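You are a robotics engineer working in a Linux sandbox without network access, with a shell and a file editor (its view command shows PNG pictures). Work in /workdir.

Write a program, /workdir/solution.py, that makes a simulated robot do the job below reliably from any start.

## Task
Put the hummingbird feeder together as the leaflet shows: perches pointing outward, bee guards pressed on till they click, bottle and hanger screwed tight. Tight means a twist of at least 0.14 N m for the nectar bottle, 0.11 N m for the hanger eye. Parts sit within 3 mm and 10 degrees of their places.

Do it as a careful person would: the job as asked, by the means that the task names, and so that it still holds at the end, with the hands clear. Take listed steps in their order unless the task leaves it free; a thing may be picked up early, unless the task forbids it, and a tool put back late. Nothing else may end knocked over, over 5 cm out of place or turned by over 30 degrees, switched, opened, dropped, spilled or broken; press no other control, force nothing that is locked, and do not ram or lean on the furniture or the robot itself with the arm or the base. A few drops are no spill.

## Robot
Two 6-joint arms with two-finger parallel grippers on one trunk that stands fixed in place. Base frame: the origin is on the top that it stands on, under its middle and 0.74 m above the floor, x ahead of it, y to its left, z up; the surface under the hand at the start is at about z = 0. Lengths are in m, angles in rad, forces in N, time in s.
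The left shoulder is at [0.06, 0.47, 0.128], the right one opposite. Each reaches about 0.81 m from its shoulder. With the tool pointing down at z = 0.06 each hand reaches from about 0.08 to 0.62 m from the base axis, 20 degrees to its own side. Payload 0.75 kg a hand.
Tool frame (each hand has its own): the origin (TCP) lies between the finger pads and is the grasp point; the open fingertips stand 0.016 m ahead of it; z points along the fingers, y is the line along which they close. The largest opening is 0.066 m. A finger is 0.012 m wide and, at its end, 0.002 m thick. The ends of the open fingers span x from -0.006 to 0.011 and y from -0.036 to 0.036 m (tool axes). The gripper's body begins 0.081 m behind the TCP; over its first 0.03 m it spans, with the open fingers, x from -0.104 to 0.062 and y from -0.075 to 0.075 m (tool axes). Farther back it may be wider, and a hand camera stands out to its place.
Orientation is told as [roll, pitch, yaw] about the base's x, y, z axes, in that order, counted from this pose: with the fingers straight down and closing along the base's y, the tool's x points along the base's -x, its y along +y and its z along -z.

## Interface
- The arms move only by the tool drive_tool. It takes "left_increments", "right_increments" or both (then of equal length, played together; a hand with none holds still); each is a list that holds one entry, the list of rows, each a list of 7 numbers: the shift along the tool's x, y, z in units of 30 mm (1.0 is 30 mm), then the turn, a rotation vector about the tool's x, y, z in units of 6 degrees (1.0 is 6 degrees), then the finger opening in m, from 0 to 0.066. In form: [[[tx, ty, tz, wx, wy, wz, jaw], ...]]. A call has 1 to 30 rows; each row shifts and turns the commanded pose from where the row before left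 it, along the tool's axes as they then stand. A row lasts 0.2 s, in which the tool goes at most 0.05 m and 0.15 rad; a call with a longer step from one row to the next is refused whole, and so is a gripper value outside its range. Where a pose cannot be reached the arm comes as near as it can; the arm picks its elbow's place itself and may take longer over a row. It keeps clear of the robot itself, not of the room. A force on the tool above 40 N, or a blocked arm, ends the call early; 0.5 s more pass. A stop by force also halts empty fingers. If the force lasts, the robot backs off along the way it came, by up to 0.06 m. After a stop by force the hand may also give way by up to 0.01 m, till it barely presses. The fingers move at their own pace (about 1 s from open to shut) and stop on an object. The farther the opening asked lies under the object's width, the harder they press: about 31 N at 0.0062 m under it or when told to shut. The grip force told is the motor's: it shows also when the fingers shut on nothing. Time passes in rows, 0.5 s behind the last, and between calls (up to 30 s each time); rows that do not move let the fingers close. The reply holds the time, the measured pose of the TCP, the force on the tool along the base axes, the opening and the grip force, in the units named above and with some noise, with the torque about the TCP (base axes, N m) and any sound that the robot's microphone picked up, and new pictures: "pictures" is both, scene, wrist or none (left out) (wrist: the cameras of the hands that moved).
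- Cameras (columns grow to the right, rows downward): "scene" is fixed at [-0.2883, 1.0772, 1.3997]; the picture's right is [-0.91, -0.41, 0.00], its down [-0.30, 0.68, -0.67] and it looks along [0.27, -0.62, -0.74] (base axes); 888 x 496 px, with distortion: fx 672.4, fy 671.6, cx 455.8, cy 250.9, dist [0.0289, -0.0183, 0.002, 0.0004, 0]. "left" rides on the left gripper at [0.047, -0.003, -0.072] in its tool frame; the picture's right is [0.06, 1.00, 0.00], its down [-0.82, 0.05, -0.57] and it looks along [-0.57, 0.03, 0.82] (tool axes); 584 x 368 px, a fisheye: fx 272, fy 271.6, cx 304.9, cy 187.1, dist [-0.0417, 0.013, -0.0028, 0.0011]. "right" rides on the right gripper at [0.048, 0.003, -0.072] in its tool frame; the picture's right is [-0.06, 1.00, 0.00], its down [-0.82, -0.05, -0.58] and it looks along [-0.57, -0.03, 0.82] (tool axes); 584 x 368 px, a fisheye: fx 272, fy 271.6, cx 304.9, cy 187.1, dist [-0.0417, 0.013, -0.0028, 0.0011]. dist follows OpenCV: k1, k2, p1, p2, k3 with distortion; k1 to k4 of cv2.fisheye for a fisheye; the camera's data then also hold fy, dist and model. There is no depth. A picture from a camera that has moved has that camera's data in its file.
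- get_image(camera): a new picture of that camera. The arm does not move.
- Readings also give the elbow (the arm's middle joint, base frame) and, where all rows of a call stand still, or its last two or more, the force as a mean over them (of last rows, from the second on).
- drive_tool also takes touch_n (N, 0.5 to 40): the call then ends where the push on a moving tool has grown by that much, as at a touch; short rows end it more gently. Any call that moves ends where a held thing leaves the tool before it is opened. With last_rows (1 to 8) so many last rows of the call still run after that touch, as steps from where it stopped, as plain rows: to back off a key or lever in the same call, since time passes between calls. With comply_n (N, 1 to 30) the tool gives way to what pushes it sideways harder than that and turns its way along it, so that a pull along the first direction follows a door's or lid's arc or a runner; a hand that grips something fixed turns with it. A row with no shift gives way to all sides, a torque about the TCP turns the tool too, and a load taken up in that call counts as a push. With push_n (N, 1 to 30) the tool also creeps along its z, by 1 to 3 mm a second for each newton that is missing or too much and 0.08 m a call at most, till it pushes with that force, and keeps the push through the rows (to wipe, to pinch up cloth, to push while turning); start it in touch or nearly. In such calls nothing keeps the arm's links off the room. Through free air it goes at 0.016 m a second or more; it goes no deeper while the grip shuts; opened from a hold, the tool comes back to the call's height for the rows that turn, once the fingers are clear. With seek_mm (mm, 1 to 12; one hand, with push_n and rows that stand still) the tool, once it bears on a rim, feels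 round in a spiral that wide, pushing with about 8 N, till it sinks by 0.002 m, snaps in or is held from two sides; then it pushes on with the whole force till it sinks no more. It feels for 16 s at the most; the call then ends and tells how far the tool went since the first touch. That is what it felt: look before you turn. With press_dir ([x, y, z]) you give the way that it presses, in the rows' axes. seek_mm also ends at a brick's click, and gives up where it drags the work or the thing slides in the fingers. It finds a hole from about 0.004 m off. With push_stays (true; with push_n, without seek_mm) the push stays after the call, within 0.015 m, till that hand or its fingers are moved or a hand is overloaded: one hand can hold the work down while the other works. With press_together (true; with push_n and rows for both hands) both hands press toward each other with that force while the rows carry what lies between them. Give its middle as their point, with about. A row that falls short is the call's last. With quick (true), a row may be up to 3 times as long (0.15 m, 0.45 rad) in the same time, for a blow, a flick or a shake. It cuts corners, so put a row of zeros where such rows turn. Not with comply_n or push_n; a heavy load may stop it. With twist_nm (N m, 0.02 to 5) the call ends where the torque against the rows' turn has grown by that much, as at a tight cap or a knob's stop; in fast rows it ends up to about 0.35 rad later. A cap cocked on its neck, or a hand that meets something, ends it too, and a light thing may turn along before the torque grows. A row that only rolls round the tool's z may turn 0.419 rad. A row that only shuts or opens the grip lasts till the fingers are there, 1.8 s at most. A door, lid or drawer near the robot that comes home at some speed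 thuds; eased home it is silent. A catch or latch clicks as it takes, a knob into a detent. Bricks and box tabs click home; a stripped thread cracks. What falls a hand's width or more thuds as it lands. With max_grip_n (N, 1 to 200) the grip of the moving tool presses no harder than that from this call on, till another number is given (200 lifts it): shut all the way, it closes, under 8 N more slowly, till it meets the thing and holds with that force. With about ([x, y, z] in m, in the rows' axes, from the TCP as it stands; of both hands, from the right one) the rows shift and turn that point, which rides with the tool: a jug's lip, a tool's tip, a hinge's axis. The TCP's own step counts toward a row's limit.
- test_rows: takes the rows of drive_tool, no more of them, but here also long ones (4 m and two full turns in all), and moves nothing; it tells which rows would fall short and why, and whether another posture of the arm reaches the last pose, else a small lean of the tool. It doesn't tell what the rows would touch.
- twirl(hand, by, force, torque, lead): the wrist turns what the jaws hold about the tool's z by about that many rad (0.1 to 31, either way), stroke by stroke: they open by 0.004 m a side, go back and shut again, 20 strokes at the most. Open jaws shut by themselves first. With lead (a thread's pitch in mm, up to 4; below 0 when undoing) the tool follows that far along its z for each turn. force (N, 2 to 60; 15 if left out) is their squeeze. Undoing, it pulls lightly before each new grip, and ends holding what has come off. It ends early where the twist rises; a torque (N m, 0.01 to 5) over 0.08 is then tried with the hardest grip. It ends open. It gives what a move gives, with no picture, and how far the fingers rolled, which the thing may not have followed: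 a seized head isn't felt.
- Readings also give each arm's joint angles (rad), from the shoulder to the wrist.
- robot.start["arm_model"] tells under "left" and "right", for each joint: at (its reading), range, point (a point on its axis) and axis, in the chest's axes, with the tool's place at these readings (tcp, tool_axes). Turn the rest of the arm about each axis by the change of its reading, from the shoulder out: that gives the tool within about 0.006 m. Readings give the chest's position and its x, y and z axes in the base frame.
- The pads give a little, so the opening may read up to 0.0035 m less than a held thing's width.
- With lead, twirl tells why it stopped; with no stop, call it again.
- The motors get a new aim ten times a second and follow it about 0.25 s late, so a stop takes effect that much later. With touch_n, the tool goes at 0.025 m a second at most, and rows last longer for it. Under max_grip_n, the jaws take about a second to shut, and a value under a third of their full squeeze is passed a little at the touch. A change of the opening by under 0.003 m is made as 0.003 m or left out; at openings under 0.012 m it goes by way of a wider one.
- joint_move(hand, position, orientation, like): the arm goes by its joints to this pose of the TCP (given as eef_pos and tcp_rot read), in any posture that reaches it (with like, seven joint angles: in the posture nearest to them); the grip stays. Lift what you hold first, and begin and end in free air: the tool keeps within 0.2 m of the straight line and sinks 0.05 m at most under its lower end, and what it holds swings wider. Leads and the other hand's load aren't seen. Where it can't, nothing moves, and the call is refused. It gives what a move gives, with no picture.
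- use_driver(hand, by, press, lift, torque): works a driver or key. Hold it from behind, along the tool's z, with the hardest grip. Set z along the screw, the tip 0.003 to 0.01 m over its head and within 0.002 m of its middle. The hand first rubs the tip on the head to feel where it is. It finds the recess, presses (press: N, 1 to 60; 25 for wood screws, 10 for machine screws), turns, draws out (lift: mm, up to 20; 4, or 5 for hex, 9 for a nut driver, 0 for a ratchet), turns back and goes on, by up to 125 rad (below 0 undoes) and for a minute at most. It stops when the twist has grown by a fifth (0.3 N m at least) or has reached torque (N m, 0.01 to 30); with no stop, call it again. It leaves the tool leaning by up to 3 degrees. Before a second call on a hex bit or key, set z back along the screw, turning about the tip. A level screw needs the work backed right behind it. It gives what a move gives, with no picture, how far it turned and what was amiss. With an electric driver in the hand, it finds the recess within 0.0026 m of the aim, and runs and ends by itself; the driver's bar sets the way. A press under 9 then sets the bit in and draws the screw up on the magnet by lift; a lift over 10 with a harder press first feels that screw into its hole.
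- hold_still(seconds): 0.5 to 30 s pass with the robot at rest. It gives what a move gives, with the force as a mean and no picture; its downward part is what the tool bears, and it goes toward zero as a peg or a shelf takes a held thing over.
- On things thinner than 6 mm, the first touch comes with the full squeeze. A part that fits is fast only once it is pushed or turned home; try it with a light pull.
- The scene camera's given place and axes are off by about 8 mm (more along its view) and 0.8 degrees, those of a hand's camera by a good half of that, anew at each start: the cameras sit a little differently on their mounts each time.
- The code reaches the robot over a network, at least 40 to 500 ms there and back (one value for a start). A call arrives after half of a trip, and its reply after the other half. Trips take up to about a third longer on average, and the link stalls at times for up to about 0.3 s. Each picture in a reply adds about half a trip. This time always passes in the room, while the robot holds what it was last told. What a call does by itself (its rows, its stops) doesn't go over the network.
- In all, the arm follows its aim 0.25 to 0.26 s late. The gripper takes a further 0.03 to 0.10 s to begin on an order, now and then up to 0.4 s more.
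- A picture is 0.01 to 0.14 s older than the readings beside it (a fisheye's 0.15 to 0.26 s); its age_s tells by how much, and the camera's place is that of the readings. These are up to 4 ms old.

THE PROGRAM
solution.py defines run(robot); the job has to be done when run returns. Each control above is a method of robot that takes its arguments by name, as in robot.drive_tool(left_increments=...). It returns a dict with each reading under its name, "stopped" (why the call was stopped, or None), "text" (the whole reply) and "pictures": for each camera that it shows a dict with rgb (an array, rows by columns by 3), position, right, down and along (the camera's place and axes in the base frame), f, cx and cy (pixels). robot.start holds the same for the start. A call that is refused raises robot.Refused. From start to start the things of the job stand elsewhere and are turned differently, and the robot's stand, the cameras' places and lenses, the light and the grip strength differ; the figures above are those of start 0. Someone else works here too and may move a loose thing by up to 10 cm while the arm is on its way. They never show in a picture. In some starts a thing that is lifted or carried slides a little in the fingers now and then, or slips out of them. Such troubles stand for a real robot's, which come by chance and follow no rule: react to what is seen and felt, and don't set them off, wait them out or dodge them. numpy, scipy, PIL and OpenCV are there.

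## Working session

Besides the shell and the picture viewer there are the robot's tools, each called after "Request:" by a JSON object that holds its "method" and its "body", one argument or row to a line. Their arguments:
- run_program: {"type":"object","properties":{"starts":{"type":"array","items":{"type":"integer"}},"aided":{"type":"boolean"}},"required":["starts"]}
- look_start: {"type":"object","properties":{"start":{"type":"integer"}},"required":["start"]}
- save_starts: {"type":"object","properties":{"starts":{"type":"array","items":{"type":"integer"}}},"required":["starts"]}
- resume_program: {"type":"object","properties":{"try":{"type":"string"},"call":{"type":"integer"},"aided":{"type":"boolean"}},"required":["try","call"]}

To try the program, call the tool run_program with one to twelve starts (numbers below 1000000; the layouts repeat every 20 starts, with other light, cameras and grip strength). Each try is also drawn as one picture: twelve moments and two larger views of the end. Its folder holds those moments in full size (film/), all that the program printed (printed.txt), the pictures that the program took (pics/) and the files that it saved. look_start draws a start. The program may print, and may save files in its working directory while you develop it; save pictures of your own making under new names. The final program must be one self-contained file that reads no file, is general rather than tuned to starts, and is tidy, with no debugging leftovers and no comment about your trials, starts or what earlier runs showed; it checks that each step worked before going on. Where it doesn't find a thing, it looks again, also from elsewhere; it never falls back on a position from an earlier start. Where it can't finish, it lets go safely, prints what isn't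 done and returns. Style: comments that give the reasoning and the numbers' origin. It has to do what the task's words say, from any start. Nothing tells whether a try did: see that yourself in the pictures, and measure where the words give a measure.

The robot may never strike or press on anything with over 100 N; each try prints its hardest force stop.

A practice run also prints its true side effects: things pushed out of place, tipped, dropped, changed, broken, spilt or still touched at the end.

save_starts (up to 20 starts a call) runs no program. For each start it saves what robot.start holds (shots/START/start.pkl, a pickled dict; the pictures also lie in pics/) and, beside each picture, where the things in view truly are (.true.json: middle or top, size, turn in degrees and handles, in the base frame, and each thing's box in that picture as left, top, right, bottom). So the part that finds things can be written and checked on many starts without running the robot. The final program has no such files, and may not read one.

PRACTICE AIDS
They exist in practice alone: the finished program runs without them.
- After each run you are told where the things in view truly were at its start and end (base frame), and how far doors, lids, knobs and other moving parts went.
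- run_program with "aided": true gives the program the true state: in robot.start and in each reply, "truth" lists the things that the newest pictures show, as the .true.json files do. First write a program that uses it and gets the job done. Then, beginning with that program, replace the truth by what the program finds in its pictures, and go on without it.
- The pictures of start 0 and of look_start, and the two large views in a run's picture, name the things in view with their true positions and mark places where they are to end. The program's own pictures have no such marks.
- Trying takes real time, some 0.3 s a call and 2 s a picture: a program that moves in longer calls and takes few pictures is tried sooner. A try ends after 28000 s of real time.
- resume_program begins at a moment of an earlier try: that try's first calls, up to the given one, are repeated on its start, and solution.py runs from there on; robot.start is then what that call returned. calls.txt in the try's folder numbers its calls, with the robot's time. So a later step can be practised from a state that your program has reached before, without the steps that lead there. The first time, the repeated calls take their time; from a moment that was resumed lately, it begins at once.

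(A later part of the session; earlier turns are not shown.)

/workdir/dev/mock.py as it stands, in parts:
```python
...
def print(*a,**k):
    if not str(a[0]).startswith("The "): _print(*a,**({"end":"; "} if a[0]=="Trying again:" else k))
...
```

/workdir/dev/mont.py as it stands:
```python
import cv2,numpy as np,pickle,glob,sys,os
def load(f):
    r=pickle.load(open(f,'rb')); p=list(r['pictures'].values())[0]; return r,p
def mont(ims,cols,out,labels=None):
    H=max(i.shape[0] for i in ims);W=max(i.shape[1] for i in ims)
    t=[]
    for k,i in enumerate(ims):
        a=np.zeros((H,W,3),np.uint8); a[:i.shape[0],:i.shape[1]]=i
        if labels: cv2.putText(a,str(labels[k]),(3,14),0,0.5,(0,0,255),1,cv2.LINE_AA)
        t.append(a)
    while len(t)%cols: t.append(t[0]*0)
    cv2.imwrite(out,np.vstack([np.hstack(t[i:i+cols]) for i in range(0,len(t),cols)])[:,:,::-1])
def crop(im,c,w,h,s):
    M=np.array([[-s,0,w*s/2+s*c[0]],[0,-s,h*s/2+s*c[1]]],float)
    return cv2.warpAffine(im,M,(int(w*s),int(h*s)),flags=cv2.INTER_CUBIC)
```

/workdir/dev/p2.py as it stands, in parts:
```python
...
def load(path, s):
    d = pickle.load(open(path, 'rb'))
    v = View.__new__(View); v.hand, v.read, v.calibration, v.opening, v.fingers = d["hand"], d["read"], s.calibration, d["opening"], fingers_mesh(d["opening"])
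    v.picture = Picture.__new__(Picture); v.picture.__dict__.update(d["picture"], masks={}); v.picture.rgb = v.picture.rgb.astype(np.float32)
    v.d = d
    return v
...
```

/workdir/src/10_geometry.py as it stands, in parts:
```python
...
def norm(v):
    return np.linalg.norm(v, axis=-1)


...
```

Request:
{"method": "run_program", "body": {
  "starts": [100,101,102,103,104,105,106,107,108,109,110,111]
}}

```text
start 100: the program ran to its end; ended at 2228 s after 1013 calls; force stops 0; side effects: none; picture: runs/035_start100/film.png
truly, at the start (base frame, m): feeder basin middle [0.195, -0.144, 0.023], turned 163.0 degrees; feeder flower middle [0.347, -0.071, 0.005], turned -111.0 degrees; feeder perch middle [0.436, 0.228, 0.007], turned -11.0 degrees; feeder flower middle [0.364, 0.234, 0.005], turned -50.0 degrees; feeder perch middle [0.262, 0.356, 0.007], turned -40.0 degrees; feeder flower middle [0.209, 0.175, 0.005], turned 164.0 degrees; feeder perch middle [0.465, 0.137, 0.007], turned -123.0 degrees; feeder flower middle [0.424, 0.017, 0.005], turned -174.0 degrees; feeder perch middle [0.533, 0.04, 0.007], turned -91.0 degrees; ant moat middle [0.484, -0.1, 0.012], turned 99.0 degrees; bee guard middle [0.452, -0.322, 0.008], turned -113.0 degrees; bee guard middle [0.329, -0.29, 0.008], turned -17.0 degrees; bee guard middle [0.119, -0.281, 0.008], turned -77.0 degrees; bee guard middle [0.601, -0.303, 0.008], turned -107.0 degrees; nectar bottle middle [0.442, -0.268, 0.028], turned -101.0 degrees; hanger eye middle [0.116, -0.333, 0.007], turned 25.0 degrees
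truly, at the end (base frame, m): feeder basin middle [0.186, -0.011, 0.023], turned 103.0 degrees; feeder flower middle [0.196, -0.056, 0.033], turned -127.0 degrees; feeder perch middle [0.276, 0.01, 0.011], turned 13.0 degrees; feeder flower middle [0.175, 0.034, 0.033], turned -127.0 degrees; feeder perch middle [0.166, 0.079, 0.011], turned 103.0 degrees; feeder flower middle [0.23, 0.0, 0.033], turned 83.0 degrees; feeder perch middle [0.097, -0.031, 0.011], turned -167.0 degrees; feeder flower middle [0.141, -0.021, 0.033], turned -177.0 degrees; feeder perch middle [0.207, -0.101, 0.011], turned -77.0 degrees; ant moat middle [0.187, -0.011, 0.174], turned 126.0 degrees; bee guard middle [0.197, -0.056, 0.041], turned -100.0 degrees; bee guard middle [0.141, -0.021, 0.041], turned 1.0 degrees; bee guard middle [0.176, 0.034, 0.041], turned -70.0 degrees; bee guard middle [0.231, -0.001, 0.041], turned -102.0 degrees; nectar bottle middle [0.186, -0.011, 0.114], turned -27.0 degrees; hanger eye middle [0.186, -0.011, 0.208], turned 12.0 degrees
Trying again: the perch does not go on
The nectar bottle is tight at 0.52 N m.
Trying again: the right arm stopped: stopped in row 4 (right hand): the held thing left the tool; the commanded pose is now the measured one
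Trying again: the grip on the hanger eye failed
The hanger eye is tight at 0.32 N m.
The feeder is together.

start 101: the program ran to its end; ended at 1920 s after 865 calls; force stops 0; side effects: none; picture: runs/035_start101/film.png
truly, at the start (base frame, m): feeder basin middle [0.363, 0.059, 0.023], turned -4.0 degrees; feeder flower middle [0.348, 0.358, 0.005], turned -146.0 degrees; feeder perch middle [0.474, 0.23, 0.007], turned -147.0 degrees; feeder flower middle [0.27, 0.231, 0.005], turned 33.0 degrees; feeder perch middle [0.221, 0.419, 0.007], turned 115.0 degrees; feeder flower middle [0.409, -0.114, 0.005], turned -7.0 degrees; feeder perch middle [0.591, 0.309, 0.007], turned -138.0 degrees; feeder flower middle [0.218, 0.128, 0.005], turned -43.0 degrees; feeder perch middle [0.506, 0.088, 0.007], turned 71.0 degrees; ant moat middle [0.406, -0.187, 0.012], turned -69.0 degrees; bee guard middle [0.445, -0.301, 0.008], turned -177.0 degrees; bee guard middle [0.471, -0.086, 0.008], turned -141.0 degrees; bee guard middle [0.327, -0.079, 0.008], turned 33.0 degrees; bee guard middle [0.608, -0.238, 0.008], turned -133.0 degrees; nectar bottle middle [0.271, -0.229, 0.028], turned -97.0 degrees; hanger eye middle [0.507, -0.381, 0.007], turned -149.0 degrees
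truly, at the end (base frame, m): feeder basin middle [0.202, -0.031, 0.023], turned -53.0 degrees; feeder flower middle [0.238, -0.003, 0.033], turned 169.0 degrees; feeder perch middle [0.128, -0.085, 0.011], turned -143.0 degrees; feeder flower middle [0.174, 0.006, 0.033], turned -4.0 degrees; feeder perch middle [0.275, 0.024, 0.011], turned 37.0 degrees; feeder flower middle [0.228, -0.068, 0.033], turned -3.0 degrees; feeder perch middle [0.147, 0.043, 0.011], turned 127.0 degrees; feeder flower middle [0.164, -0.058, 0.033], turned -74.0 degrees; feeder perch middle [0.257, -0.104, 0.011], turned -53.0 degrees; ant moat middle [0.201, -0.03, 0.174], turned -50.0 degrees; bee guard middle [0.229, -0.068, 0.041], turned -145.0 degrees; bee guard middle [0.165, -0.058, 0.041], turned -118.0 degrees; bee guard middle [0.174, 0.006, 0.041], turned -45.0 degrees; bee guard middle [0.239, -0.003, 0.041], turned -93.0 degrees; nectar bottle middle [0.202, -0.031, 0.114], turned -5.0 degrees; hanger eye middle [0.202, -0.031, 0.208], turned -164.0 degrees
The nectar bottle is tight at 0.36 N m.
The hanger eye is tight at 0.30 N m.
The feeder is together.

start 102: the program ran to its end; ended at 2179 s after 926 calls; force stops 0; side effects: none; picture: runs/035_start102/film.png
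truly, at the start (base frame, m): feeder basin middle [0.265, 0.068, 0.023], turned 12.0 degrees; feeder flower middle [0.106, 0.322, 0.005], turned 57.0 degrees; feeder perch middle [0.392, 0.272, 0.007], turned -68.0 degrees; feeder flower middle [0.418, 0.041, 0.005], turned 166.0 degrees; feeder perch middle [0.556, 0.002, 0.007], turned 35.0 degrees; feeder flower middle [0.243, 0.289, 0.005], turned -28.0 degrees; feeder perch middle [0.417, 0.119, 0.007], turned 137.0 degrees; feeder flower middle [0.326, 0.355, 0.005], turned -63.0 degrees; feeder perch middle [0.398, 0.372, 0.007], turned -143.0 degrees; ant moat middle [0.474, -0.404, 0.012], turned 18.0 degrees; bee guard middle [0.423, -0.178, 0.008], turned 165.0 degrees; bee guard middle [0.227, -0.231, 0.008], turned -166.0 degrees; bee guard middle [0.231, -0.073, 0.008], turned -78.0 degrees; bee guard middle [0.124, -0.242, 0.008], turned -167.0 degrees; nectar bottle middle [0.539, -0.24, 0.028], turned -15.0 degrees; hanger eye middle [0.442, -0.031, 0.007], turned -54.0 degrees
truly, at the end (base frame, m): feeder basin middle [0.196, -0.017, 0.023], turned 10.0 degrees; feeder flower middle [0.241, -0.009, 0.033], turned 23.0 degrees; feeder perch middle [0.106, -0.033, 0.011], turned -170.0 degrees; feeder flower middle [0.204, -0.062, 0.033], turned 113.0 degrees; feeder perch middle [0.213, -0.108, 0.011], turned -80.0 degrees; feeder flower middle [0.151, -0.026, 0.033], turned 1.0 degrees; feeder perch middle [0.287, 0.0, 0.011], turned 10.0 degrees; feeder flower middle [0.188, 0.028, 0.033], turned -150.0 degrees; feeder perch middle [0.18, 0.074, 0.011], turned 100.0 degrees; ant moat middle [0.196, -0.017, 0.174], turned 76.0 degrees; bee guard middle [0.242, -0.009, 0.041], turned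 -178.0 degrees; bee guard middle [0.205, -0.062, 0.041], turned -169.0 degrees; bee guard middle [0.188, 0.028, 0.041], turned -129.0 degrees; bee guard middle [0.151, -0.025, 0.041], turned 158.0 degrees; nectar bottle middle [0.196, -0.017, 0.114], turned -31.0 degrees; hanger eye middle [0.196, -0.017, 0.208], turned -165.0 degrees
Trying again: the perch does not go on
The nectar bottle is tight at 0.49 N m.
The hanger eye is tight at 0.35 N m.
The feeder is together.

start 103: the program ran to its end; ended at 2022 s after 941 calls; force stops 0; side effects: none; picture: runs/035_start103/film.png
truly, at the start (base frame, m): feeder basin middle [0.4, -0.017, 0.023], turned -60.0 degrees; feeder flower middle [0.163, 0.347, 0.005], turned -106.0 degrees; feeder perch middle [0.279, 0.271, 0.007], turned 69.0 degrees; feeder flower middle [0.241, 0.117, 0.005], turned 150.0 degrees; feeder perch middle [0.505, 0.347, 0.007], turned 87.0 degrees; feeder flower middle [0.356, 0.337, 0.005], turned 54.0 degrees; feeder perch middle [0.379, 0.241, 0.007], turned 11.0 degrees; feeder flower middle [0.423, 0.311, 0.005], turned -34.0 degrees; feeder perch middle [0.427, 0.149, 0.007], turned 55.0 degrees; ant moat middle [0.425, -0.355, 0.012], turned -97.0 degrees; bee guard middle [0.463, -0.165, 0.008], turned 74.0 degrees; bee guard middle [0.346, -0.259, 0.008], turned -55.0 degrees; bee guard middle [0.373, -0.189, 0.008], turned 141.0 degrees; bee guard middle [0.526, -0.189, 0.008], turned -7.0 degrees; nectar bottle middle [0.234, -0.156, 0.028], turned 75.0 degrees; hanger eye middle [0.458, -0.268, 0.007], turned -9.0 degrees
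truly, at the end (base frame, m): feeder basin middle [0.214, -0.005, 0.023], turned 116.0 degrees; feeder flower middle [0.235, -0.047, 0.033], turned 46.0 degrees; feeder perch middle [0.255, -0.088, 0.011], turned -64.0 degrees; feeder flower middle [0.194, 0.036, 0.033], turned -115.0 degrees; feeder perch middle [0.132, -0.046, 0.011], turned -154.0 degrees; feeder flower middle [0.173, -0.026, 0.033], turned 157.0 degrees; feeder perch middle [0.296, 0.036, 0.011], turned 26.0 degrees; feeder flower middle [0.256, 0.015, 0.033], turned 76.0 degrees; feeder perch middle [0.173, 0.077, 0.011], turned 116.0 degrees; ant moat middle [0.214, -0.006, 0.174], turned 172.0 degrees; bee guard middle [0.173, -0.026, 0.041], turned -84.0 degrees; bee guard middle [0.255, 0.015, 0.041], turned 135.0 degrees; bee guard middle [0.234, -0.047, 0.041], turned -15.0 degrees; bee guard middle [0.193, 0.036, 0.041], turned -172.0 degrees; nectar bottle middle [0.214, -0.005, 0.114], turned -30.0 degrees; hanger eye middle [0.214, -0.005, 0.208], turned 4.0 degrees
The nectar bottle is tight at 0.32 N m.
The hanger eye is tight at 0.35 N m.
The feeder is together.

start 104: the program ran to its end; ended at 1820 s after 854 calls; force stops 0; side effects: none; picture: runs/035_start104/film.png
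truly, at the start (base frame, m): feeder basin middle [0.112, -0.189, 0.023], turned 65.0 degrees; feeder flower middle [0.345, 0.203, 0.005], turned -76.0 degrees; feeder perch middle [0.346, 0.073, 0.007], turned -70.0 degrees; feeder flower middle [0.189, 0.003, 0.005], turned 180.0 degrees; feeder perch middle [0.152, 0.234, 0.007], turned 83.0 degrees; feeder flower middle [0.349, -0.04, 0.005], turned 13.0 degrees; feeder perch middle [0.416, -0.019, 0.007], turned 111.0 degrees; feeder flower middle [0.218, 0.214, 0.005], turned 23.0 degrees; feeder perch middle [0.116, 0.161, 0.007], turned -33.0 degrees; ant moat middle [0.387, -0.166, 0.012], turned -132.0 degrees; bee guard middle [0.429, -0.279, 0.008], turned 79.0 degrees; bee guard middle [0.269, -0.398, 0.008], turned -116.0 degrees; bee guard middle [0.493, -0.261, 0.008], turned 152.0 degrees; bee guard middle [0.313, -0.133, 0.008], turned 172.0 degrees; nectar bottle middle [0.442, -0.466, 0.028], turned 52.0 degrees; hanger eye middle [0.457, -0.35, 0.007], turned -37.0 degrees
truly, at the end (base frame, m): feeder basin middle [0.194, -0.026, 0.023], turned 11.0 degrees; feeder flower middle [0.238, -0.017, 0.033], turned -158.0 degrees; feeder perch middle [0.104, -0.044, 0.011], turned -169.0 degrees; feeder flower middle [0.148, -0.035, 0.033], turned 123.0 degrees; feeder perch middle [0.284, -0.008, 0.011], turned 11.0 degrees; feeder flower middle [0.203, -0.071, 0.033], turned -9.0 degrees; feeder perch middle [0.212, -0.116, 0.011], turned -80.0 degrees; feeder flower middle [0.184, 0.02, 0.033], turned -28.0 degrees; feeder perch middle [0.176, 0.065, 0.011], turned 101.0 degrees; ant moat middle [0.193, -0.025, 0.174], turned -108.0 degrees; bee guard middle [0.203, -0.071, 0.041], turned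 95.0 degrees; bee guard middle [0.149, -0.035, 0.041], turned -109.0 degrees; bee guard middle [0.239, -0.016, 0.041], turned 156.0 degrees; bee guard middle [0.185, 0.02, 0.041], turned 162.0 degrees; nectar bottle middle [0.194, -0.026, 0.114], turned -32.0 degrees; hanger eye middle [0.194, -0.026, 0.208], turned -166.0 degrees
The nectar bottle is tight at 0.49 N m.
The hanger eye is tight at 0.34 N m.
The feeder is together.

start 105: the program ran to its end; ended at 1888 s after 889 calls; force stops 0; side effects: none; picture: runs/035_start105/film.png
truly, at the start (base frame, m): feeder basin middle [0.354, -0.061, 0.023], turned -83.0 degrees; feeder flower middle [0.44, 0.265, 0.005], turned -47.0 degrees; feeder perch middle [0.186, 0.152, 0.007], turned -81.0 degrees; feeder flower middle [0.459, 0.078, 0.005], turned -164.0 degrees; feeder perch middle [0.154, 0.018, 0.007], turned -65.0 degrees; feeder flower middle [0.2, -0.197, 0.005], turned 87.0 degrees; feeder perch middle [0.293, 0.176, 0.007], turned -112.0 degrees; feeder flower middle [0.114, 0.232, 0.005], turned 40.0 degrees; feeder perch middle [0.456, 0.146, 0.007], turned -175.0 degrees; ant moat middle [0.509, -0.042, 0.012], turned 142.0 degrees; bee guard middle [0.174, -0.118, 0.008], turned -20.0 degrees; bee guard middle [0.212, -0.077, 0.008], turned 18.0 degrees; bee guard middle [0.112, -0.231, 0.008], turned 179.0 degrees; bee guard middle [0.504, -0.367, 0.008], turned 172.0 degrees; nectar bottle middle [0.37, -0.54, 0.028], turned -99.0 degrees; hanger eye middle [0.41, -0.208, 0.007], turned -97.0 degrees
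truly, at the end (base frame, m): feeder basin middle [0.204, -0.024, 0.023], turned -78.0 degrees; feeder flower middle [0.194, 0.021, 0.033], turned -128.0 degrees; feeder perch middle [0.114, -0.044, 0.011], turned -168.0 degrees; feeder flower middle [0.213, -0.069, 0.033], turned 153.0 degrees; feeder perch middle [0.223, -0.114, 0.011], turned -78.0 degrees; feeder flower middle [0.158, -0.034, 0.033], turned 66.0 degrees; feeder perch middle [0.293, -0.005, 0.011], turned 12.0 degrees; feeder flower middle [0.248, -0.014, 0.033], turned 42.0 degrees; feeder perch middle [0.184, 0.066, 0.011], turned 102.0 degrees; ant moat middle [0.203, -0.024, 0.174], turned 170.0 degrees; bee guard middle [0.249, -0.015, 0.041], turned -60.0 degrees; bee guard middle [0.194, 0.021, 0.041], turned -12.0 degrees; bee guard middle [0.159, -0.034, 0.041], turned 155.0 degrees; bee guard middle [0.213, -0.069, 0.041], turned -175.0 degrees; nectar bottle middle [0.204, -0.024, 0.114], turned -30.0 degrees; hanger eye middle [0.204, -0.024, 0.208], turned -165.0 degrees
Trying again: the bee guard is not between the fingers
Trying again: the bee guard is no longer there
The nectar bottle is tight at 0.48 N m.
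The hanger eye is tight at 0.33 N m.
The feeder is together.

start 106: the program ran to its end; ended at 1779 s after 830 calls; force stops 0; side effects: none; picture: runs/035_start106/film.png
truly, at the start (base frame, m): feeder basin middle [0.303, 0.067, 0.023], turned -87.0 degrees; feeder flower middle [0.125, 0.108, 0.005], turned -80.0 degrees; feeder perch middle [0.219, 0.233, 0.007], turned 59.0 degrees; feeder flower middle [0.23, 0.333, 0.005], turned 19.0 degrees; feeder perch middle [0.375, 0.37, 0.007], turned -33.0 degrees; feeder flower middle [0.463, -0.01, 0.005], turned 136.0 degrees; feeder perch middle [0.474, 0.083, 0.007], turned 68.0 degrees; feeder flower middle [0.214, 0.427, 0.005], turned 78.0 degrees; feeder perch middle [0.468, 0.191, 0.007], turned 41.0 degrees; ant moat middle [0.214, -0.107, 0.012], turned 57.0 degrees; bee guard middle [0.207, -0.379, 0.008], turned 30.0 degrees; bee guard middle [0.215, -0.178, 0.008], turned 22.0 degrees; bee guard middle [0.459, -0.139, 0.008], turned -41.0 degrees; bee guard middle [0.345, -0.049, 0.008], turned -177.0 degrees; nectar bottle middle [0.36, -0.224, 0.028], turned 177.0 degrees; hanger eye middle [0.453, -0.274, 0.007], turned -115.0 degrees
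truly, at the end (base frame, m): feeder basin middle [0.188, -0.014, 0.023], turned -178.0 degrees; feeder flower middle [0.141, -0.015, 0.033], turned -127.0 degrees; feeder perch middle [0.28, -0.011, 0.011], turned 1.0 degrees; feeder flower middle [0.233, -0.013, 0.033], turned -10.0 degrees; feeder perch middle [0.096, -0.017, 0.011], turned -178.0 degrees; feeder flower middle [0.189, -0.06, 0.033], turned 162.0 degrees; feeder perch middle [0.19, -0.106, 0.011], turned -88.0 degrees; feeder flower middle [0.186, 0.033, 0.033], turned 2.0 degrees; feeder perch middle [0.185, 0.078, 0.011], turned 92.0 degrees; ant moat middle [0.187, -0.013, 0.174], turned 55.0 degrees; bee guard middle [0.142, -0.015, 0.041], turned -48.0 degrees; bee guard middle [0.189, -0.06, 0.041], turned -5.0 degrees; bee guard middle [0.234, -0.012, 0.041], turned -43.0 degrees; bee guard middle [0.186, 0.032, 0.041], turned 154.0 degrees; nectar bottle middle [0.188, -0.014, 0.114], turned -38.0 degrees; hanger eye middle [0.188, -0.014, 0.208], turned 15.0 degrees
Trying again: the left arm stopped: stopped in row 7 (left hand): the held thing left the tool; the commanded pose is now the measured one
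The nectar bottle is tight at 0.54 N m.
The hanger eye is tight at 0.31 N m.
The feeder is together.

start 107: the program ran to its end; ended at 2221 s after 999 calls; force stops 0; side effects: none; picture: runs/035_start107/film.png
truly, at the start (base frame, m): feeder basin middle [0.191, 0.029, 0.023], turned 4.0 degrees; feeder flower middle [0.421, 0.39, 0.005], turned -101.0 degrees; feeder perch middle [0.374, 0.184, 0.007], turned 26.0 degrees; feeder flower middle [0.231, 0.351, 0.005], turned -62.0 degrees; feeder perch middle [0.19, 0.444, 0.007], turned 30.0 degrees; feeder flower middle [0.599, 0.348, 0.005], turned -115.0 degrees; feeder perch middle [0.223, 0.241, 0.007], turned -128.0 degrees; feeder flower middle [0.456, 0.158, 0.005], turned -145.0 degrees; feeder perch middle [0.417, 0.093, 0.007], turned 166.0 degrees; ant moat middle [0.521, 0.033, 0.012], turned 32.0 degrees; bee guard middle [0.528, -0.161, 0.008], turned -52.0 degrees; bee guard middle [0.323, 0.03, 0.008], turned -12.0 degrees; bee guard middle [0.428, -0.377, 0.008], turned 167.0 degrees; bee guard middle [0.35, -0.177, 0.008], turned 134.0 degrees; nectar bottle middle [0.477, -0.196, 0.028], turned 148.0 degrees; hanger eye middle [0.427, -0.461, 0.007], turned -135.0 degrees
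truly, at the end (base frame, m): feeder basin middle [0.189, -0.016, 0.023], turned -68.0 degrees; feeder flower middle [0.173, 0.026, 0.033], turned 179.0 degrees; feeder perch middle [0.275, 0.018, 0.011], turned 22.0 degrees; feeder flower middle [0.232, 0.001, 0.033], turned -148.0 degrees; feeder perch middle [0.223, -0.101, 0.011], turned -68.0 degrees; feeder flower middle [0.147, -0.033, 0.033], turned 172.0 degrees; feeder perch middle [0.104, -0.05, 0.011], turned -158.0 degrees; feeder flower middle [0.207, -0.059, 0.033], turned 102.0 degrees; feeder perch middle [0.155, 0.07, 0.011], turned 112.0 degrees; ant moat middle [0.189, -0.016, 0.174], turned -35.0 degrees; bee guard middle [0.172, 0.027, 0.041], turned -40.0 degrees; bee guard middle [0.232, 0.001, 0.041], turned -42.0 degrees; bee guard middle [0.206, -0.059, 0.041], turned -162.0 degrees; bee guard middle [0.146, -0.033, 0.041], turned 138.0 degrees; nectar bottle middle [0.189, -0.016, 0.114], turned -17.0 degrees; hanger eye middle [0.189, -0.016, 0.208], turned 49.0 degrees
Trying again: the bee guard does not go on
The nectar bottle is tight at 0.52 N m.
The hanger eye is tight at 0.24 N m.
The feeder is together.

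start 108: the program ran to its end; ended at 1910 s after 846 calls; force stops 0; side effects: none; picture: runs/035_start108/film.png
truly, at the start (base frame, m): feeder basin middle [0.443, -0.101, 0.023], turned -116.0 degrees; feeder flower middle [0.217, 0.409, 0.005], turned 171.0 degrees; feeder perch middle [0.301, 0.187, 0.007], turned 164.0 degrees; feeder flower middle [0.387, 0.32, 0.005], turned 150.0 degrees; feeder perch middle [0.485, 0.089, 0.007], turned 56.0 degrees; feeder flower middle [0.379, 0.24, 0.005], turned 8.0 degrees; feeder perch middle [0.452, 0.287, 0.007], turned 18.0 degrees; feeder flower middle [0.237, 0.128, 0.005], turned 25.0 degrees; feeder perch middle [0.51, 0.184, 0.007], turned -77.0 degrees; ant moat middle [0.176, -0.11, 0.012], turned 49.0 degrees; bee guard middle [0.342, 0.057, 0.008], turned 142.0 degrees; bee guard middle [0.28, -0.106, 0.008], turned -159.0 degrees; bee guard middle [0.299, -0.153, 0.008], turned 103.0 degrees; bee guard middle [0.311, 0.121, 0.008], turned 168.0 degrees; nectar bottle middle [0.392, -0.424, 0.028], turned 156.0 degrees; hanger eye middle [0.612, -0.211, 0.007], turned -1.0 degrees
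truly, at the end (base frame, m): feeder basin middle [0.191, -0.019, 0.023], turned -77.0 degrees; feeder flower middle [0.18, 0.026, 0.033], turned 95.0 degrees; feeder perch middle [0.171, 0.07, 0.011], turned 103.0 degrees; feeder flower middle [0.236, -0.009, 0.033], turned 83.0 degrees; feeder perch middle [0.212, -0.109, 0.011], turned -77.0 degrees; feeder flower middle [0.146, -0.03, 0.033], turned -56.0 degrees; feeder perch middle [0.281, 0.002, 0.011], turned 13.0 degrees; feeder flower middle [0.201, -0.064, 0.033], turned -67.0 degrees; feeder perch middle [0.102, -0.04, 0.011], turned -167.0 degrees; ant moat middle [0.191, -0.019, 0.174], turned 38.0 degrees; bee guard middle [0.181, 0.025, 0.041], turned 96.0 degrees; bee guard middle [0.202, -0.064, 0.041], turned 95.0 degrees; bee guard middle [0.236, -0.009, 0.041], turned 124.0 degrees; nectar bottle middle [0.191, -0.019, 0.114], turned -165.0 degrees; hanger eye middle [0.191, -0.019, 0.208], turned -168.0 degrees; bottle drying block middle [0.33, -0.335, 0.011], turned -90.0 degrees
Trying again: the bee guard is no longer there
The nectar bottle is tight at 0.53 N m.
The hanger eye is tight at 0.31 N m.
The feeder is together.

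start 109: the program ran to its end; ended at 2106 s after 912 calls; force stops 0; side effects: none; picture: runs/035_start109/film.png
truly, at the start (base frame, m): feeder basin middle [0.423, 0.013, 0.023], turned -81.0 degrees; feeder flower middle [0.201, -0.015, 0.005], turned 73.0 degrees; feeder perch middle [0.081, 0.303, 0.007], turned -164.0 degrees; feeder flower middle [0.479, 0.203, 0.005], turned -123.0 degrees; feeder perch middle [0.327, 0.184, 0.007], turned -51.0 degrees; feeder flower middle [0.233, 0.195, 0.005], turned 155.0 degrees; feeder perch middle [0.278, 0.067, 0.007], turned -91.0 degrees; feeder flower middle [0.438, 0.353, 0.005], turned 143.0 degrees; feeder perch middle [0.329, 0.467, 0.007], turned -131.0 degrees; ant moat middle [0.176, -0.118, 0.012], turned 166.0 degrees; bee guard middle [0.167, -0.297, 0.008], turned 58.0 degrees; bee guard middle [0.209, -0.186, 0.008], turned 149.0 degrees; bee guard middle [0.192, 0.147, 0.008], turned -130.0 degrees; bee guard middle [0.269, -0.025, 0.008], turned 12.0 degrees; nectar bottle middle [0.431, -0.152, 0.028], turned 164.0 degrees; hanger eye middle [0.507, -0.289, 0.007], turned -24.0 degrees
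truly, at the end (base frame, m): feeder basin middle [0.191, -0.015, 0.023], turned -169.0 degrees; feeder flower middle [0.2, -0.06, 0.033], turned -7.0 degrees; feeder perch middle [0.1, -0.033, 0.011], turned -169.0 degrees; feeder flower middle [0.235, -0.005, 0.033], turned 142.0 degrees; feeder perch middle [0.281, 0.003, 0.011], turned 11.0 degrees; feeder flower middle [0.145, -0.024, 0.033], turned 101.0 degrees; feeder perch middle [0.208, -0.105, 0.011], turned -79.0 degrees; feeder flower middle [0.181, 0.031, 0.033], turned 51.0 degrees; feeder perch middle [0.173, 0.076, 0.011], turned 101.0 degrees; ant moat middle [0.19, -0.015, 0.174], turned 177.0 degrees; bee guard middle [0.146, -0.024, 0.041], turned 37.0 degrees; bee guard middle [0.2, -0.06, 0.041], turned 112.0 degrees; bee guard middle [0.182, 0.031, 0.041], turned -174.0 degrees; bee guard middle [0.236, -0.005, 0.041], turned -17.0 degrees; nectar bottle middle [0.191, -0.015, 0.114], turned -31.0 degrees; hanger eye middle [0.191, -0.015, 0.208], turned -163.0 degrees
The nectar bottle is tight at 0.49 N m.
The hanger eye is tight at 0.37 N m.
The feeder is together.

start 110: the program ran to its end; ended at 2318 s after 969 calls; force stops 0; side effects: none; picture: runs/035_start110/film.png
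truly, at the start (base frame, m): feeder basin middle [0.155, 0.0, 0.023], turned -91.0 degrees; feeder flower middle [0.403, 0.31, 0.005], turned -86.0 degrees; feeder perch middle [0.25, 0.436, 0.007], turned 50.0 degrees; feeder flower middle [0.345, 0.111, 0.005], turned 54.0 degrees; feeder perch middle [0.245, 0.211, 0.007], turned -148.0 degrees; feeder flower middle [0.385, 0.17, 0.005], turned 70.0 degrees; feeder perch middle [0.489, 0.361, 0.007], turned -83.0 degrees; feeder flower middle [0.153, 0.245, 0.005], turned 61.0 degrees; feeder perch middle [0.056, 0.286, 0.007], turned -120.0 degrees; ant moat middle [0.219, -0.18, 0.012], turned 155.0 degrees; bee guard middle [0.412, -0.166, 0.008], turned 143.0 degrees; bee guard middle [0.333, -0.102, 0.008], turned 167.0 degrees; bee guard middle [0.388, 0.045, 0.008], turned -85.0 degrees; bee guard middle [0.325, 0.002, 0.008], turned 47.0 degrees; nectar bottle middle [0.416, -0.366, 0.031], turned -95.0 degrees; hanger eye middle [0.237, -0.337, 0.007], turned -48.0 degrees
truly, at the end (base frame, m): feeder basin middle [0.194, -0.024, 0.023], turned -142.0 degrees; feeder flower middle [0.165, 0.012, 0.033], turned -143.0 degrees; feeder perch middle [0.266, 0.032, 0.011], turned 38.0 degrees; feeder flower middle [0.221, -0.061, 0.033], turned -42.0 degrees; feeder perch middle [0.25, -0.097, 0.011], turned -52.0 degrees; feeder flower middle [0.157, -0.053, 0.033], turned 28.0 degrees; feeder perch middle [0.121, -0.081, 0.011], turned -142.0 degrees; feeder flower middle [0.229, 0.004, 0.033], turned 48.0 degrees; feeder perch middle [0.138, 0.048, 0.011], turned 128.0 degrees; ant moat middle [0.193, -0.025, 0.174], turned 162.0 degrees; bee guard middle [0.222, -0.061, 0.041], turned 158.0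 degrees; bee guard middle [0.157, -0.053, 0.041], turned 175.0 degrees; bee guard middle [0.166, 0.012, 0.041], turned -108.0 degrees; bee guard middle [0.23, 0.004, 0.041], turned 49.0 degrees; nectar bottle middle [0.194, -0.024, 0.114], turned -20.0 degrees; hanger eye middle [0.194, -0.024, 0.208], turned 43.0 degrees
Trying again: the basin has slipped out of the fingers
The nectar bottle is tight at 0.36 N m.
The hanger eye is tight at 0.25 N m.
The feeder is together.

start 111: the program ran to its end; ended at 1967 s after 810 calls; force stops 0; side effects: none; picture: runs/035_start111/film.png
truly, at the start (base frame, m): feeder basin middle [0.292, -0.037, 0.023], turned -4.0 degrees; feeder flower middle [0.362, 0.31, 0.005], turned 179.0 degrees; feeder perch middle [0.317, 0.117, 0.007], turned -129.0 degrees; feeder flower middle [0.581, 0.291, 0.005], turned -163.0 degrees; feeder perch middle [0.268, 0.192, 0.007], turned 134.0 degrees; feeder flower middle [0.454, 0.025, 0.005], turned 140.0 degrees; feeder perch middle [0.551, 0.214, 0.007], turned 170.0 degrees; feeder flower middle [0.437, 0.18, 0.005], turned 162.0 degrees; feeder perch middle [0.288, 0.38, 0.007], turned 104.0 degrees; ant moat middle [0.174, -0.22, 0.012], turned -168.0 degrees; bee guard middle [0.453, -0.19, 0.008], turned 70.0 degrees; bee guard middle [0.542, -0.345, 0.008], turned 13.0 degrees; bee guard middle [0.466, -0.108, 0.008], turned 80.0 degrees; bee guard middle [0.385, -0.204, 0.008], turned 63.0 degrees; nectar bottle middle [0.226, -0.359, 0.028], turned -36.0 degrees; hanger eye middle [0.525, 0.055, 0.007], turned 108.0 degrees
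truly, at the end (base frame, m): feeder basin middle [0.197, -0.026, 0.023], turned -141.0 degrees; feeder flower middle [0.168, 0.01, 0.033], turned 117.0 degrees; feeder perch middle [0.254, -0.097, 0.011], turned -51.0 degrees; feeder flower middle [0.232, 0.003, 0.033], turned 149.0 degrees; feeder perch middle [0.125, -0.083, 0.011], turned -141.0 degrees; feeder flower middle [0.226, -0.062, 0.033], turned 107.0 degrees; feeder perch middle [0.139, 0.046, 0.011], turned 129.0 degrees; feeder flower middle [0.16, -0.054, 0.033], turned 109.0 degrees; feeder perch middle [0.269, 0.032, 0.011], turned 39.0 degrees; ant moat middle [0.196, -0.026, 0.174], turned -176.0 degrees; bee guard middle [0.233, 0.003, 0.041], turned 98.0 degrees; bee guard middle [0.226, -0.061, 0.041], turned 58.0 degrees; bee guard middle [0.168, 0.01, 0.041], turned 103.0 degrees; bee guard middle [0.161, -0.054, 0.041], turned 87.0 degrees; nectar bottle middle [0.197, -0.026, 0.114], turned 2.0 degrees; hanger eye middle [0.197, -0.026, 0.208], turned 9.0 degrees
The nectar bottle is tight at 0.41 N m.
The hanger eye is tight at 0.27 N m.
The feeder is together.
```

```bash
cd /workdir && ls runs/035_start108 runs/035_start108/film; ls runs/035_start108/pics | tail -8; head -c 900 runs/035_start102/calls.txt; echo; cat runs/035_start108/pics/$(ls runs/035_start108/pics | grep json | tail -1) | head -c 1200
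```

```text
runs/035_start108:
calls.txt
film
film.png
pics
printed.txt
solution.py

runs/035_start108/film:
00_0s.png
01_52s.png
02_111s.png
03_187s.png
04_301s.png
05_466s.png
06_647s.png
07_842s.png
08_1045s.png
09_1287s.png
10_1586s.png
11_1910s.png
900_right.json
900_right.png
902_right.json
902_right.png
906_left.json
906_left.png
910_right.json
910_right.png
1 0.9 s joint_move
2 3.5 s drive_tool
3 4.5 s joint_move
4 8.1 s drive_tool
5 9.3 s joint_move
6 11.7 s drive_tool
7 13.1 s joint_move
8 19.9 s drive_tool
9 23.7 s drive_tool
10 25.2 s joint_move
11 30.6 s drive_tool
12 32.0 s joint_move
13 38.8 s drive_tool
14 40.8 s drive_tool
15 42.3 s joint_move
16 48.3 s drive_tool
17 49.7 s joint_move
18 56.6 s drive_tool
19 59.4 s drive_tool
20 60.9 s joint_move
21 67.5 s drive_tool
22 68.6 s joint_move
23 73.0 s drive_tool
24 74.5 s joint_move
25 81.3 s drive_tool
26 82.9 s joint_move
27 89.7 s drive_tool
28 93.5 s drive_tool
29 95.1 s joint_move
30 99.9 s drive_tool
31 101.4 s joint_move
32 107.0 s drive_tool
33 108.5 s joint_move
34 115.3 s drive_tool
35 121.1 s drive_tool
36 122.7 s joint_move
37 124.8 s drive_tool
38 126.6 s joint_move
39 130.4 s drive_tool
40 131.4 s joint_move
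41 134.4 s drive_tool
42 136.0 s joint_move
43 139.2 s drive_too
{"position": [0.3301, -0.1897, 0.1183], "right": [-0.9696, -0.2328, 0.0745], "down": [0.0109, 0.263, 0.9648], "along": [-0.2442, 0.9363, -0.2525], "f": 272.0, "cx": 304.9, "cy": 187.1, "fy": 271.6, "dist": [-0.0417, 0.013, -0.0028, 0.0011], "model": "fisheye", "age_s": 0.193}
```

View /workdir/runs/035_start108/film.png

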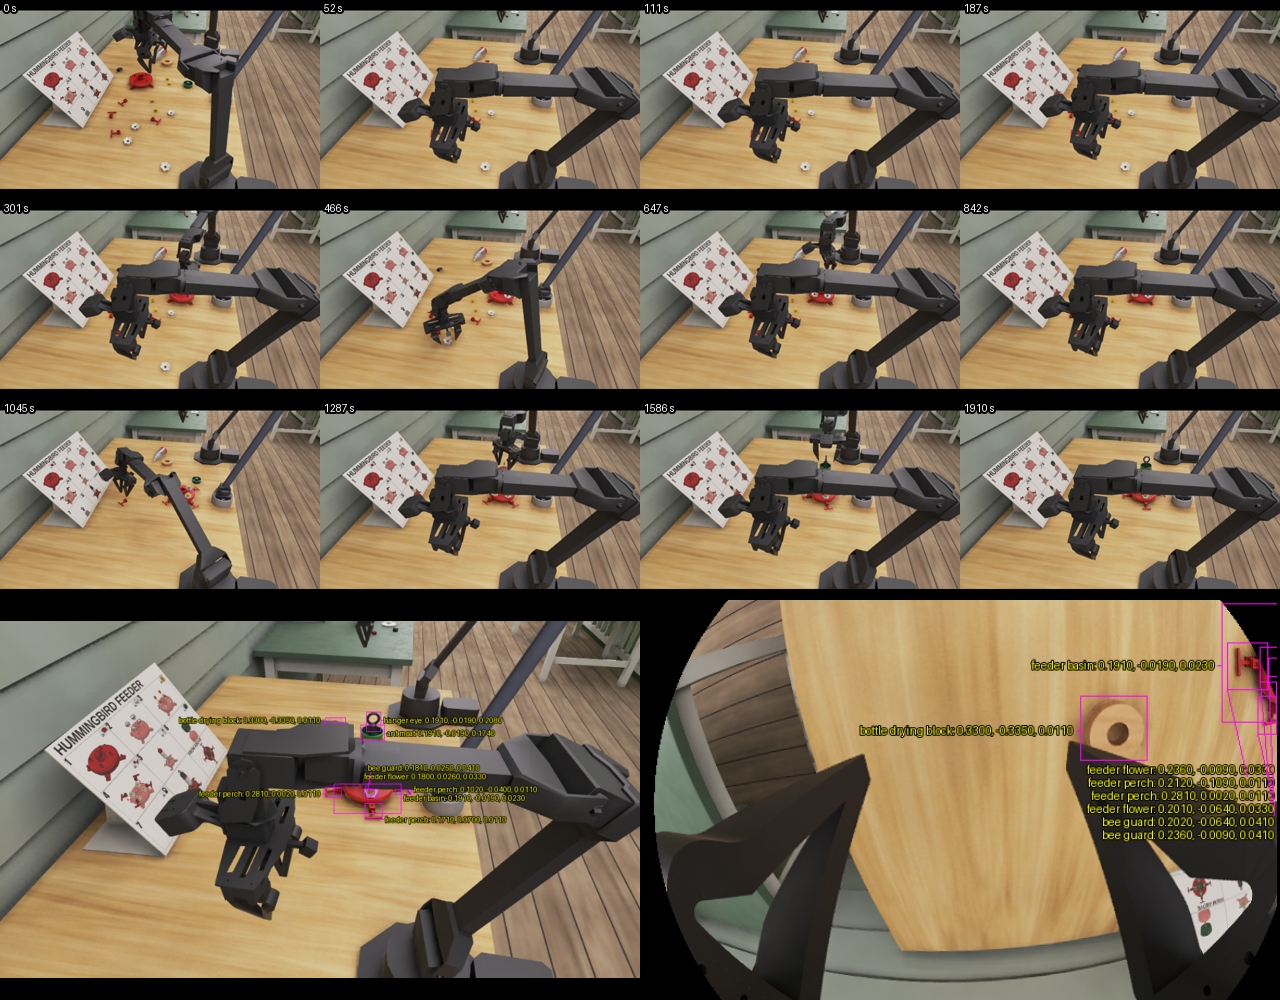

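```bash
cd /workdir && cat > dev/ends.py <<'E'
import sys,glob,cv2,json,numpy as np
exec(open('/workdir/dev/mont.py').read())
ims=[];lab=[]
for d in sorted(glob.glob(f'/workdir/runs/{sys.argv[1]}*')):
    fs=sorted(glob.glob(d+'/pics/*.png'),key=lambda f:int(f.split('/')[-1].split('_')[0]))
    for k in map(int,sys.argv[2:]):
        im=cv2.imread(fs[k])[::-1,::-1,::-1][40:368,110:450]; ims.append(np.ascontiguousarray(im)); lab.append(d[-3:]+' '+fs[k].split('/')[-1][:-4])
mont(ims,4,'/workdir/pics/a.png',lab)
E
python3 dev/ends.py 035 -5
```

```text
(no output)
```

View /workdir/pics/a.png

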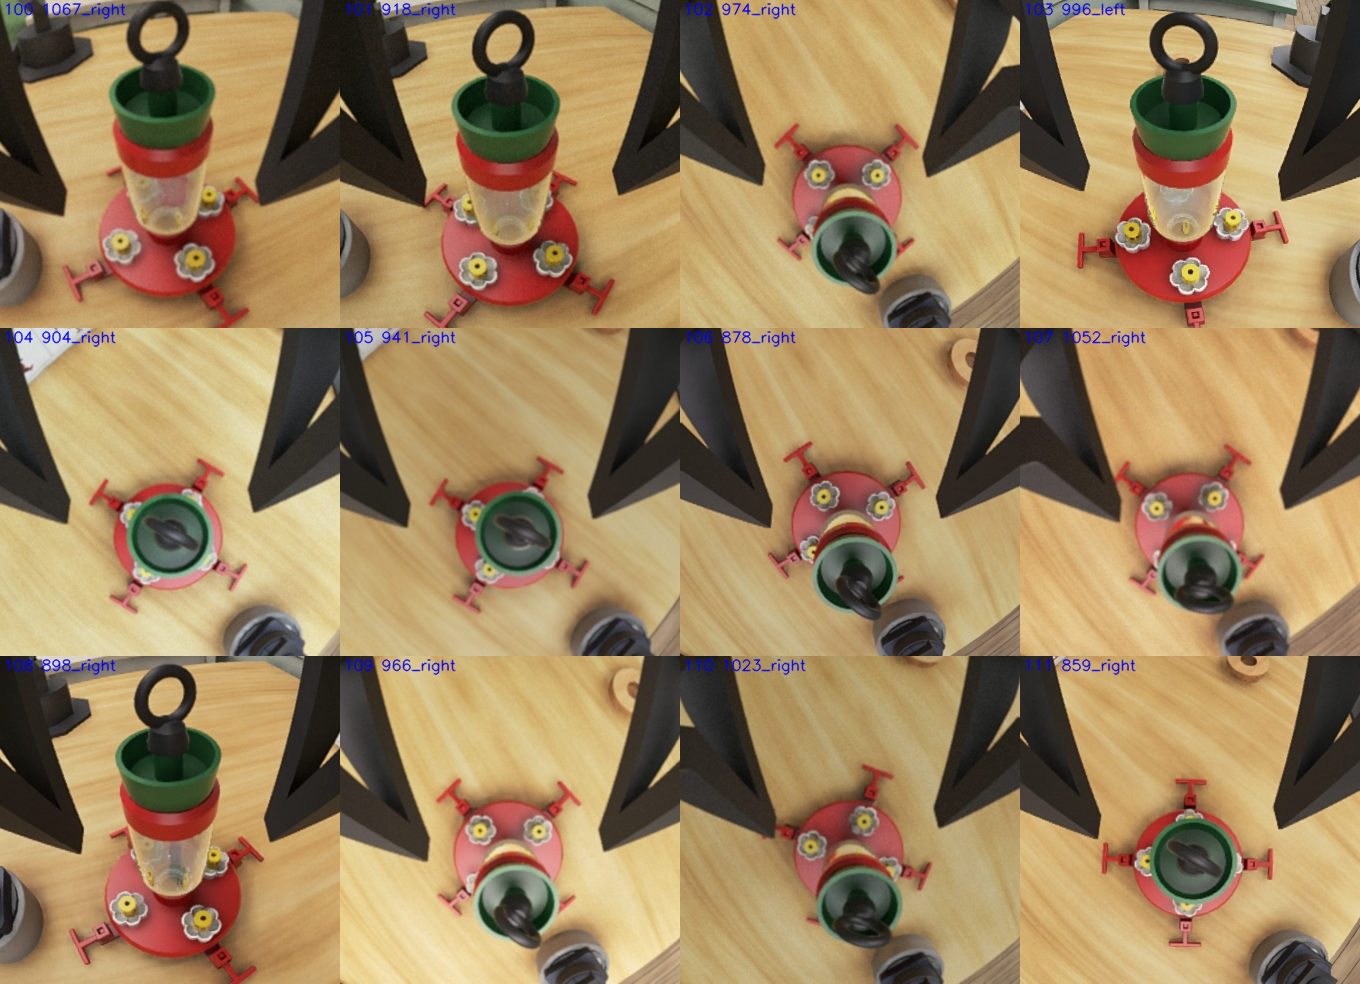

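```bash
cd /workdir && cat > dev/dwell.py <<'E'
import sys,glob,json,numpy as np
for d in sorted(glob.glob(f'/workdir/runs/{sys.argv[1]}*')):
    fs=sorted(glob.glob(d+'/pics/*t.json'),key=lambda f:int(f.split('/')[-1].split('_')[0]))
    P=[(f.split('/')[-1][:-5],np.array(json.load(open(f))['position'])) for f in fs]
    out=[];i=0
    while i<len(P):
        j=i
        while j<len(P) and np.linalg.norm((P[j][1]-P[i][1])[:2])<0.02: j+=1
        if j-i>=6: out.append(f'{P[i][0]}..{P[j-1][0].split("_")[0]} n{j-i} z{P[i][1][2]:.2f}')
        i=j
    print(d[-3:],*out,sep=' | ')
E
python3 dev/dwell.py 035;  python3 dev/dwell.py 034
```

```text
100 | 272_left..299 n6 z0.14 | 404_right..435 n6 z0.16 | 449_left..477 n6 z0.13 | 514_left..576 n15 z0.13 | 871_right..1042 n11 z0.31
101 | 380_right..410 n6 z0.15 | 721_right..903 n11 z0.30
102 | 445_left..494 n12 z0.12 | 788_right..959 n11 z0.31
103 | 451_left..500 n11 z0.13 | 592_right..615 n6 z0.18 | 764_right..941 n11 z0.31
104 | 717_right..889 n11 z0.31
105 | 754_right..927 n11 z0.31
106 | 692_right..864 n11 z0.31
107 | 410_right..464 n13 z0.15 | 864_right..1036 n11 z0.31
108 | 514_left..543 n7 z0.11 | 702_right..882 n11 z0.31
109 | 571_left..598 n6 z0.12 | 773_right..949 n11 z0.30
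110 | 304_left..330 n6 z0.14 | 492_left..528 n7 z0.12 | 540_left..570 n6 z0.12 | 832_right..1006 n11 z0.30
111 | 256_left..283 n7 z0.14 | 672_right..842 n11 z0.31
t51 | 695_right..854 n10 z0.31
t54 | 702_right..875 n11 z0.31
t60 | 722_right..892 n11 z0.31
t61 | 682_right..854 n11 z0.30
t63 | 689_right..858 n11 z0.31
t64 | 453_left..490 n9 z0.13 | 684_right..856 n11 z0.31
t65 | 439_left..466 n6 z0.12 | 735_right..911 n11 z0.31
t66 | 134_left..146 n6 z0.17 | 662_right..829 n11 z0.31
t68 | 662_right..829 n11 z0.31
t69 | 514_left..539 n6 z0.13 | 560_left..593 n7 z0.13 | 832_right..941 n7 z0.31
t72 | 674_left..703 n7 z0.11 | 914_right..1089 n11 z0.31
t77 | 402_right..431 n6 z0.14 | 718_right..890 n11 z0.31
```

```bash
cd /workdir && cat > dev/pm.py <<'E'
# pm.py run first last [scale cols crop]: montage of the program's own pictures
import sys,glob,cv2,numpy as np
exec(open('/workdir/dev/mont.py').read())
run,a,b=sys.argv[1],int(sys.argv[2]),int(sys.argv[3]); sc=float(sys.argv[4]); cols=int(sys.argv[5]); x0,y0,x1,y1=map(int,sys.argv[6].split(','))
n=lambda f:int(f.split('/')[-1].split('_')[0])
fs=[f for f in sorted(glob.glob(f'/workdir/runs/{run}/pics/*.png'),key=n) if a<=n(f)<=b]
mont([cv2.resize(np.ascontiguousarray(cv2.imread(f)[::-1,::-1,::-1][y0:y1,x0:x1]),None,fx=sc,fy=sc,interpolation=cv2.INTER_CUBIC) for f in fs],cols,'/workdir/pics/a.png',[f.split('/')[-1][:-4] for f in fs])
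print(len(fs))
E
python3 dev/pm.py 035_start100 504 552 2 4 205,150,365,310
```

```text
12
```

View /workdir/pics/a.png

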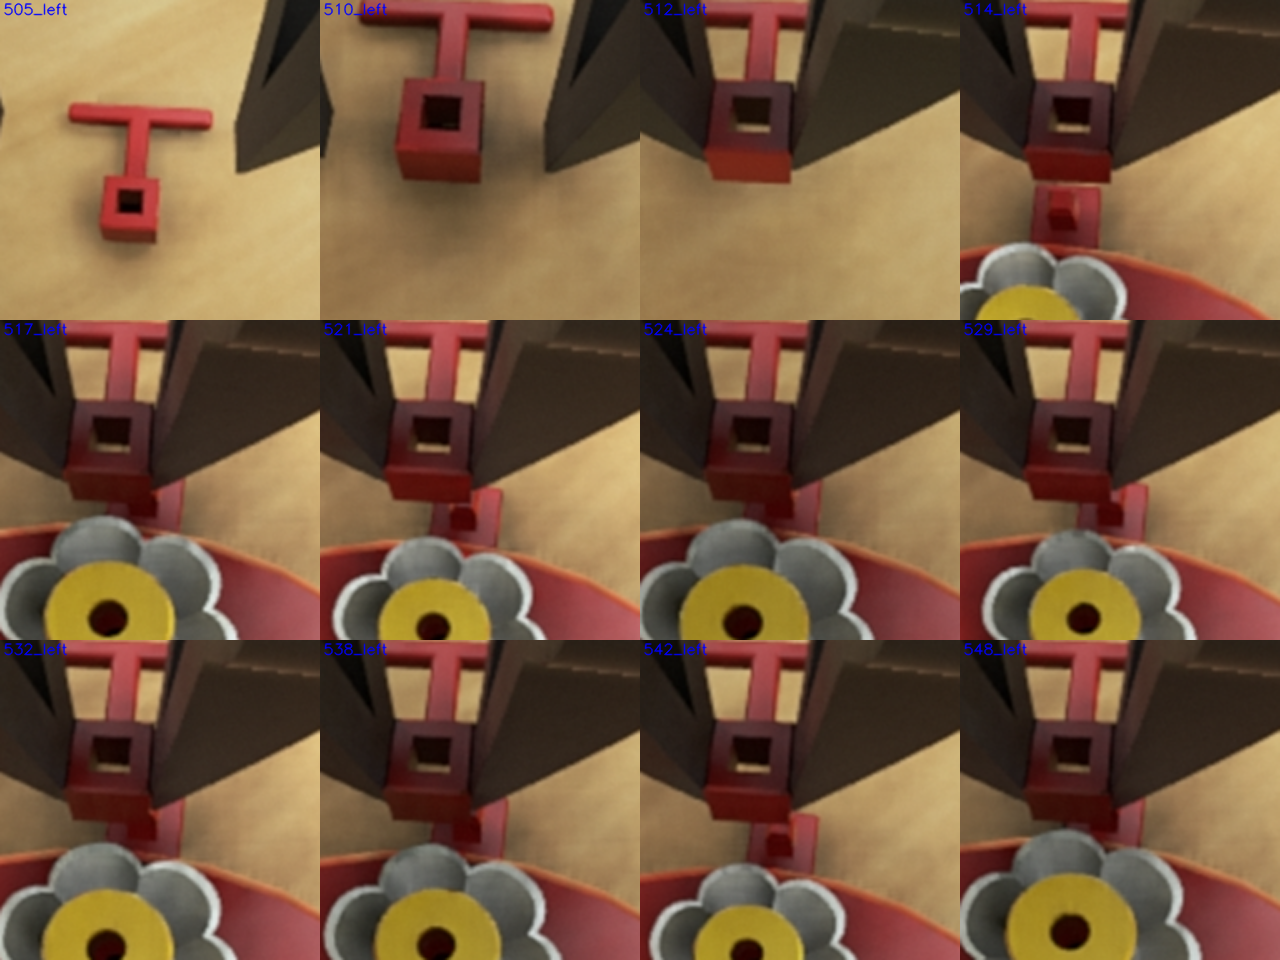

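```bash
cd /workdir && python3 dev/pm.py 035_start102 441 470 1.5 4 180,130,390,340 && cp pics/a.png pics/b.png && python3 dev/pm.py 035_start107 405 434 1.5 4 180,130,390,340 && python3 -c "
import cv2,numpy as np
cv2.imwrite('/workdir/pics/a.png',np.vstack([cv2.imread('/workdir/pics/b.png'),cv2.imread('/workdir/pics/a.png')]))"
```

```text
7
8
```

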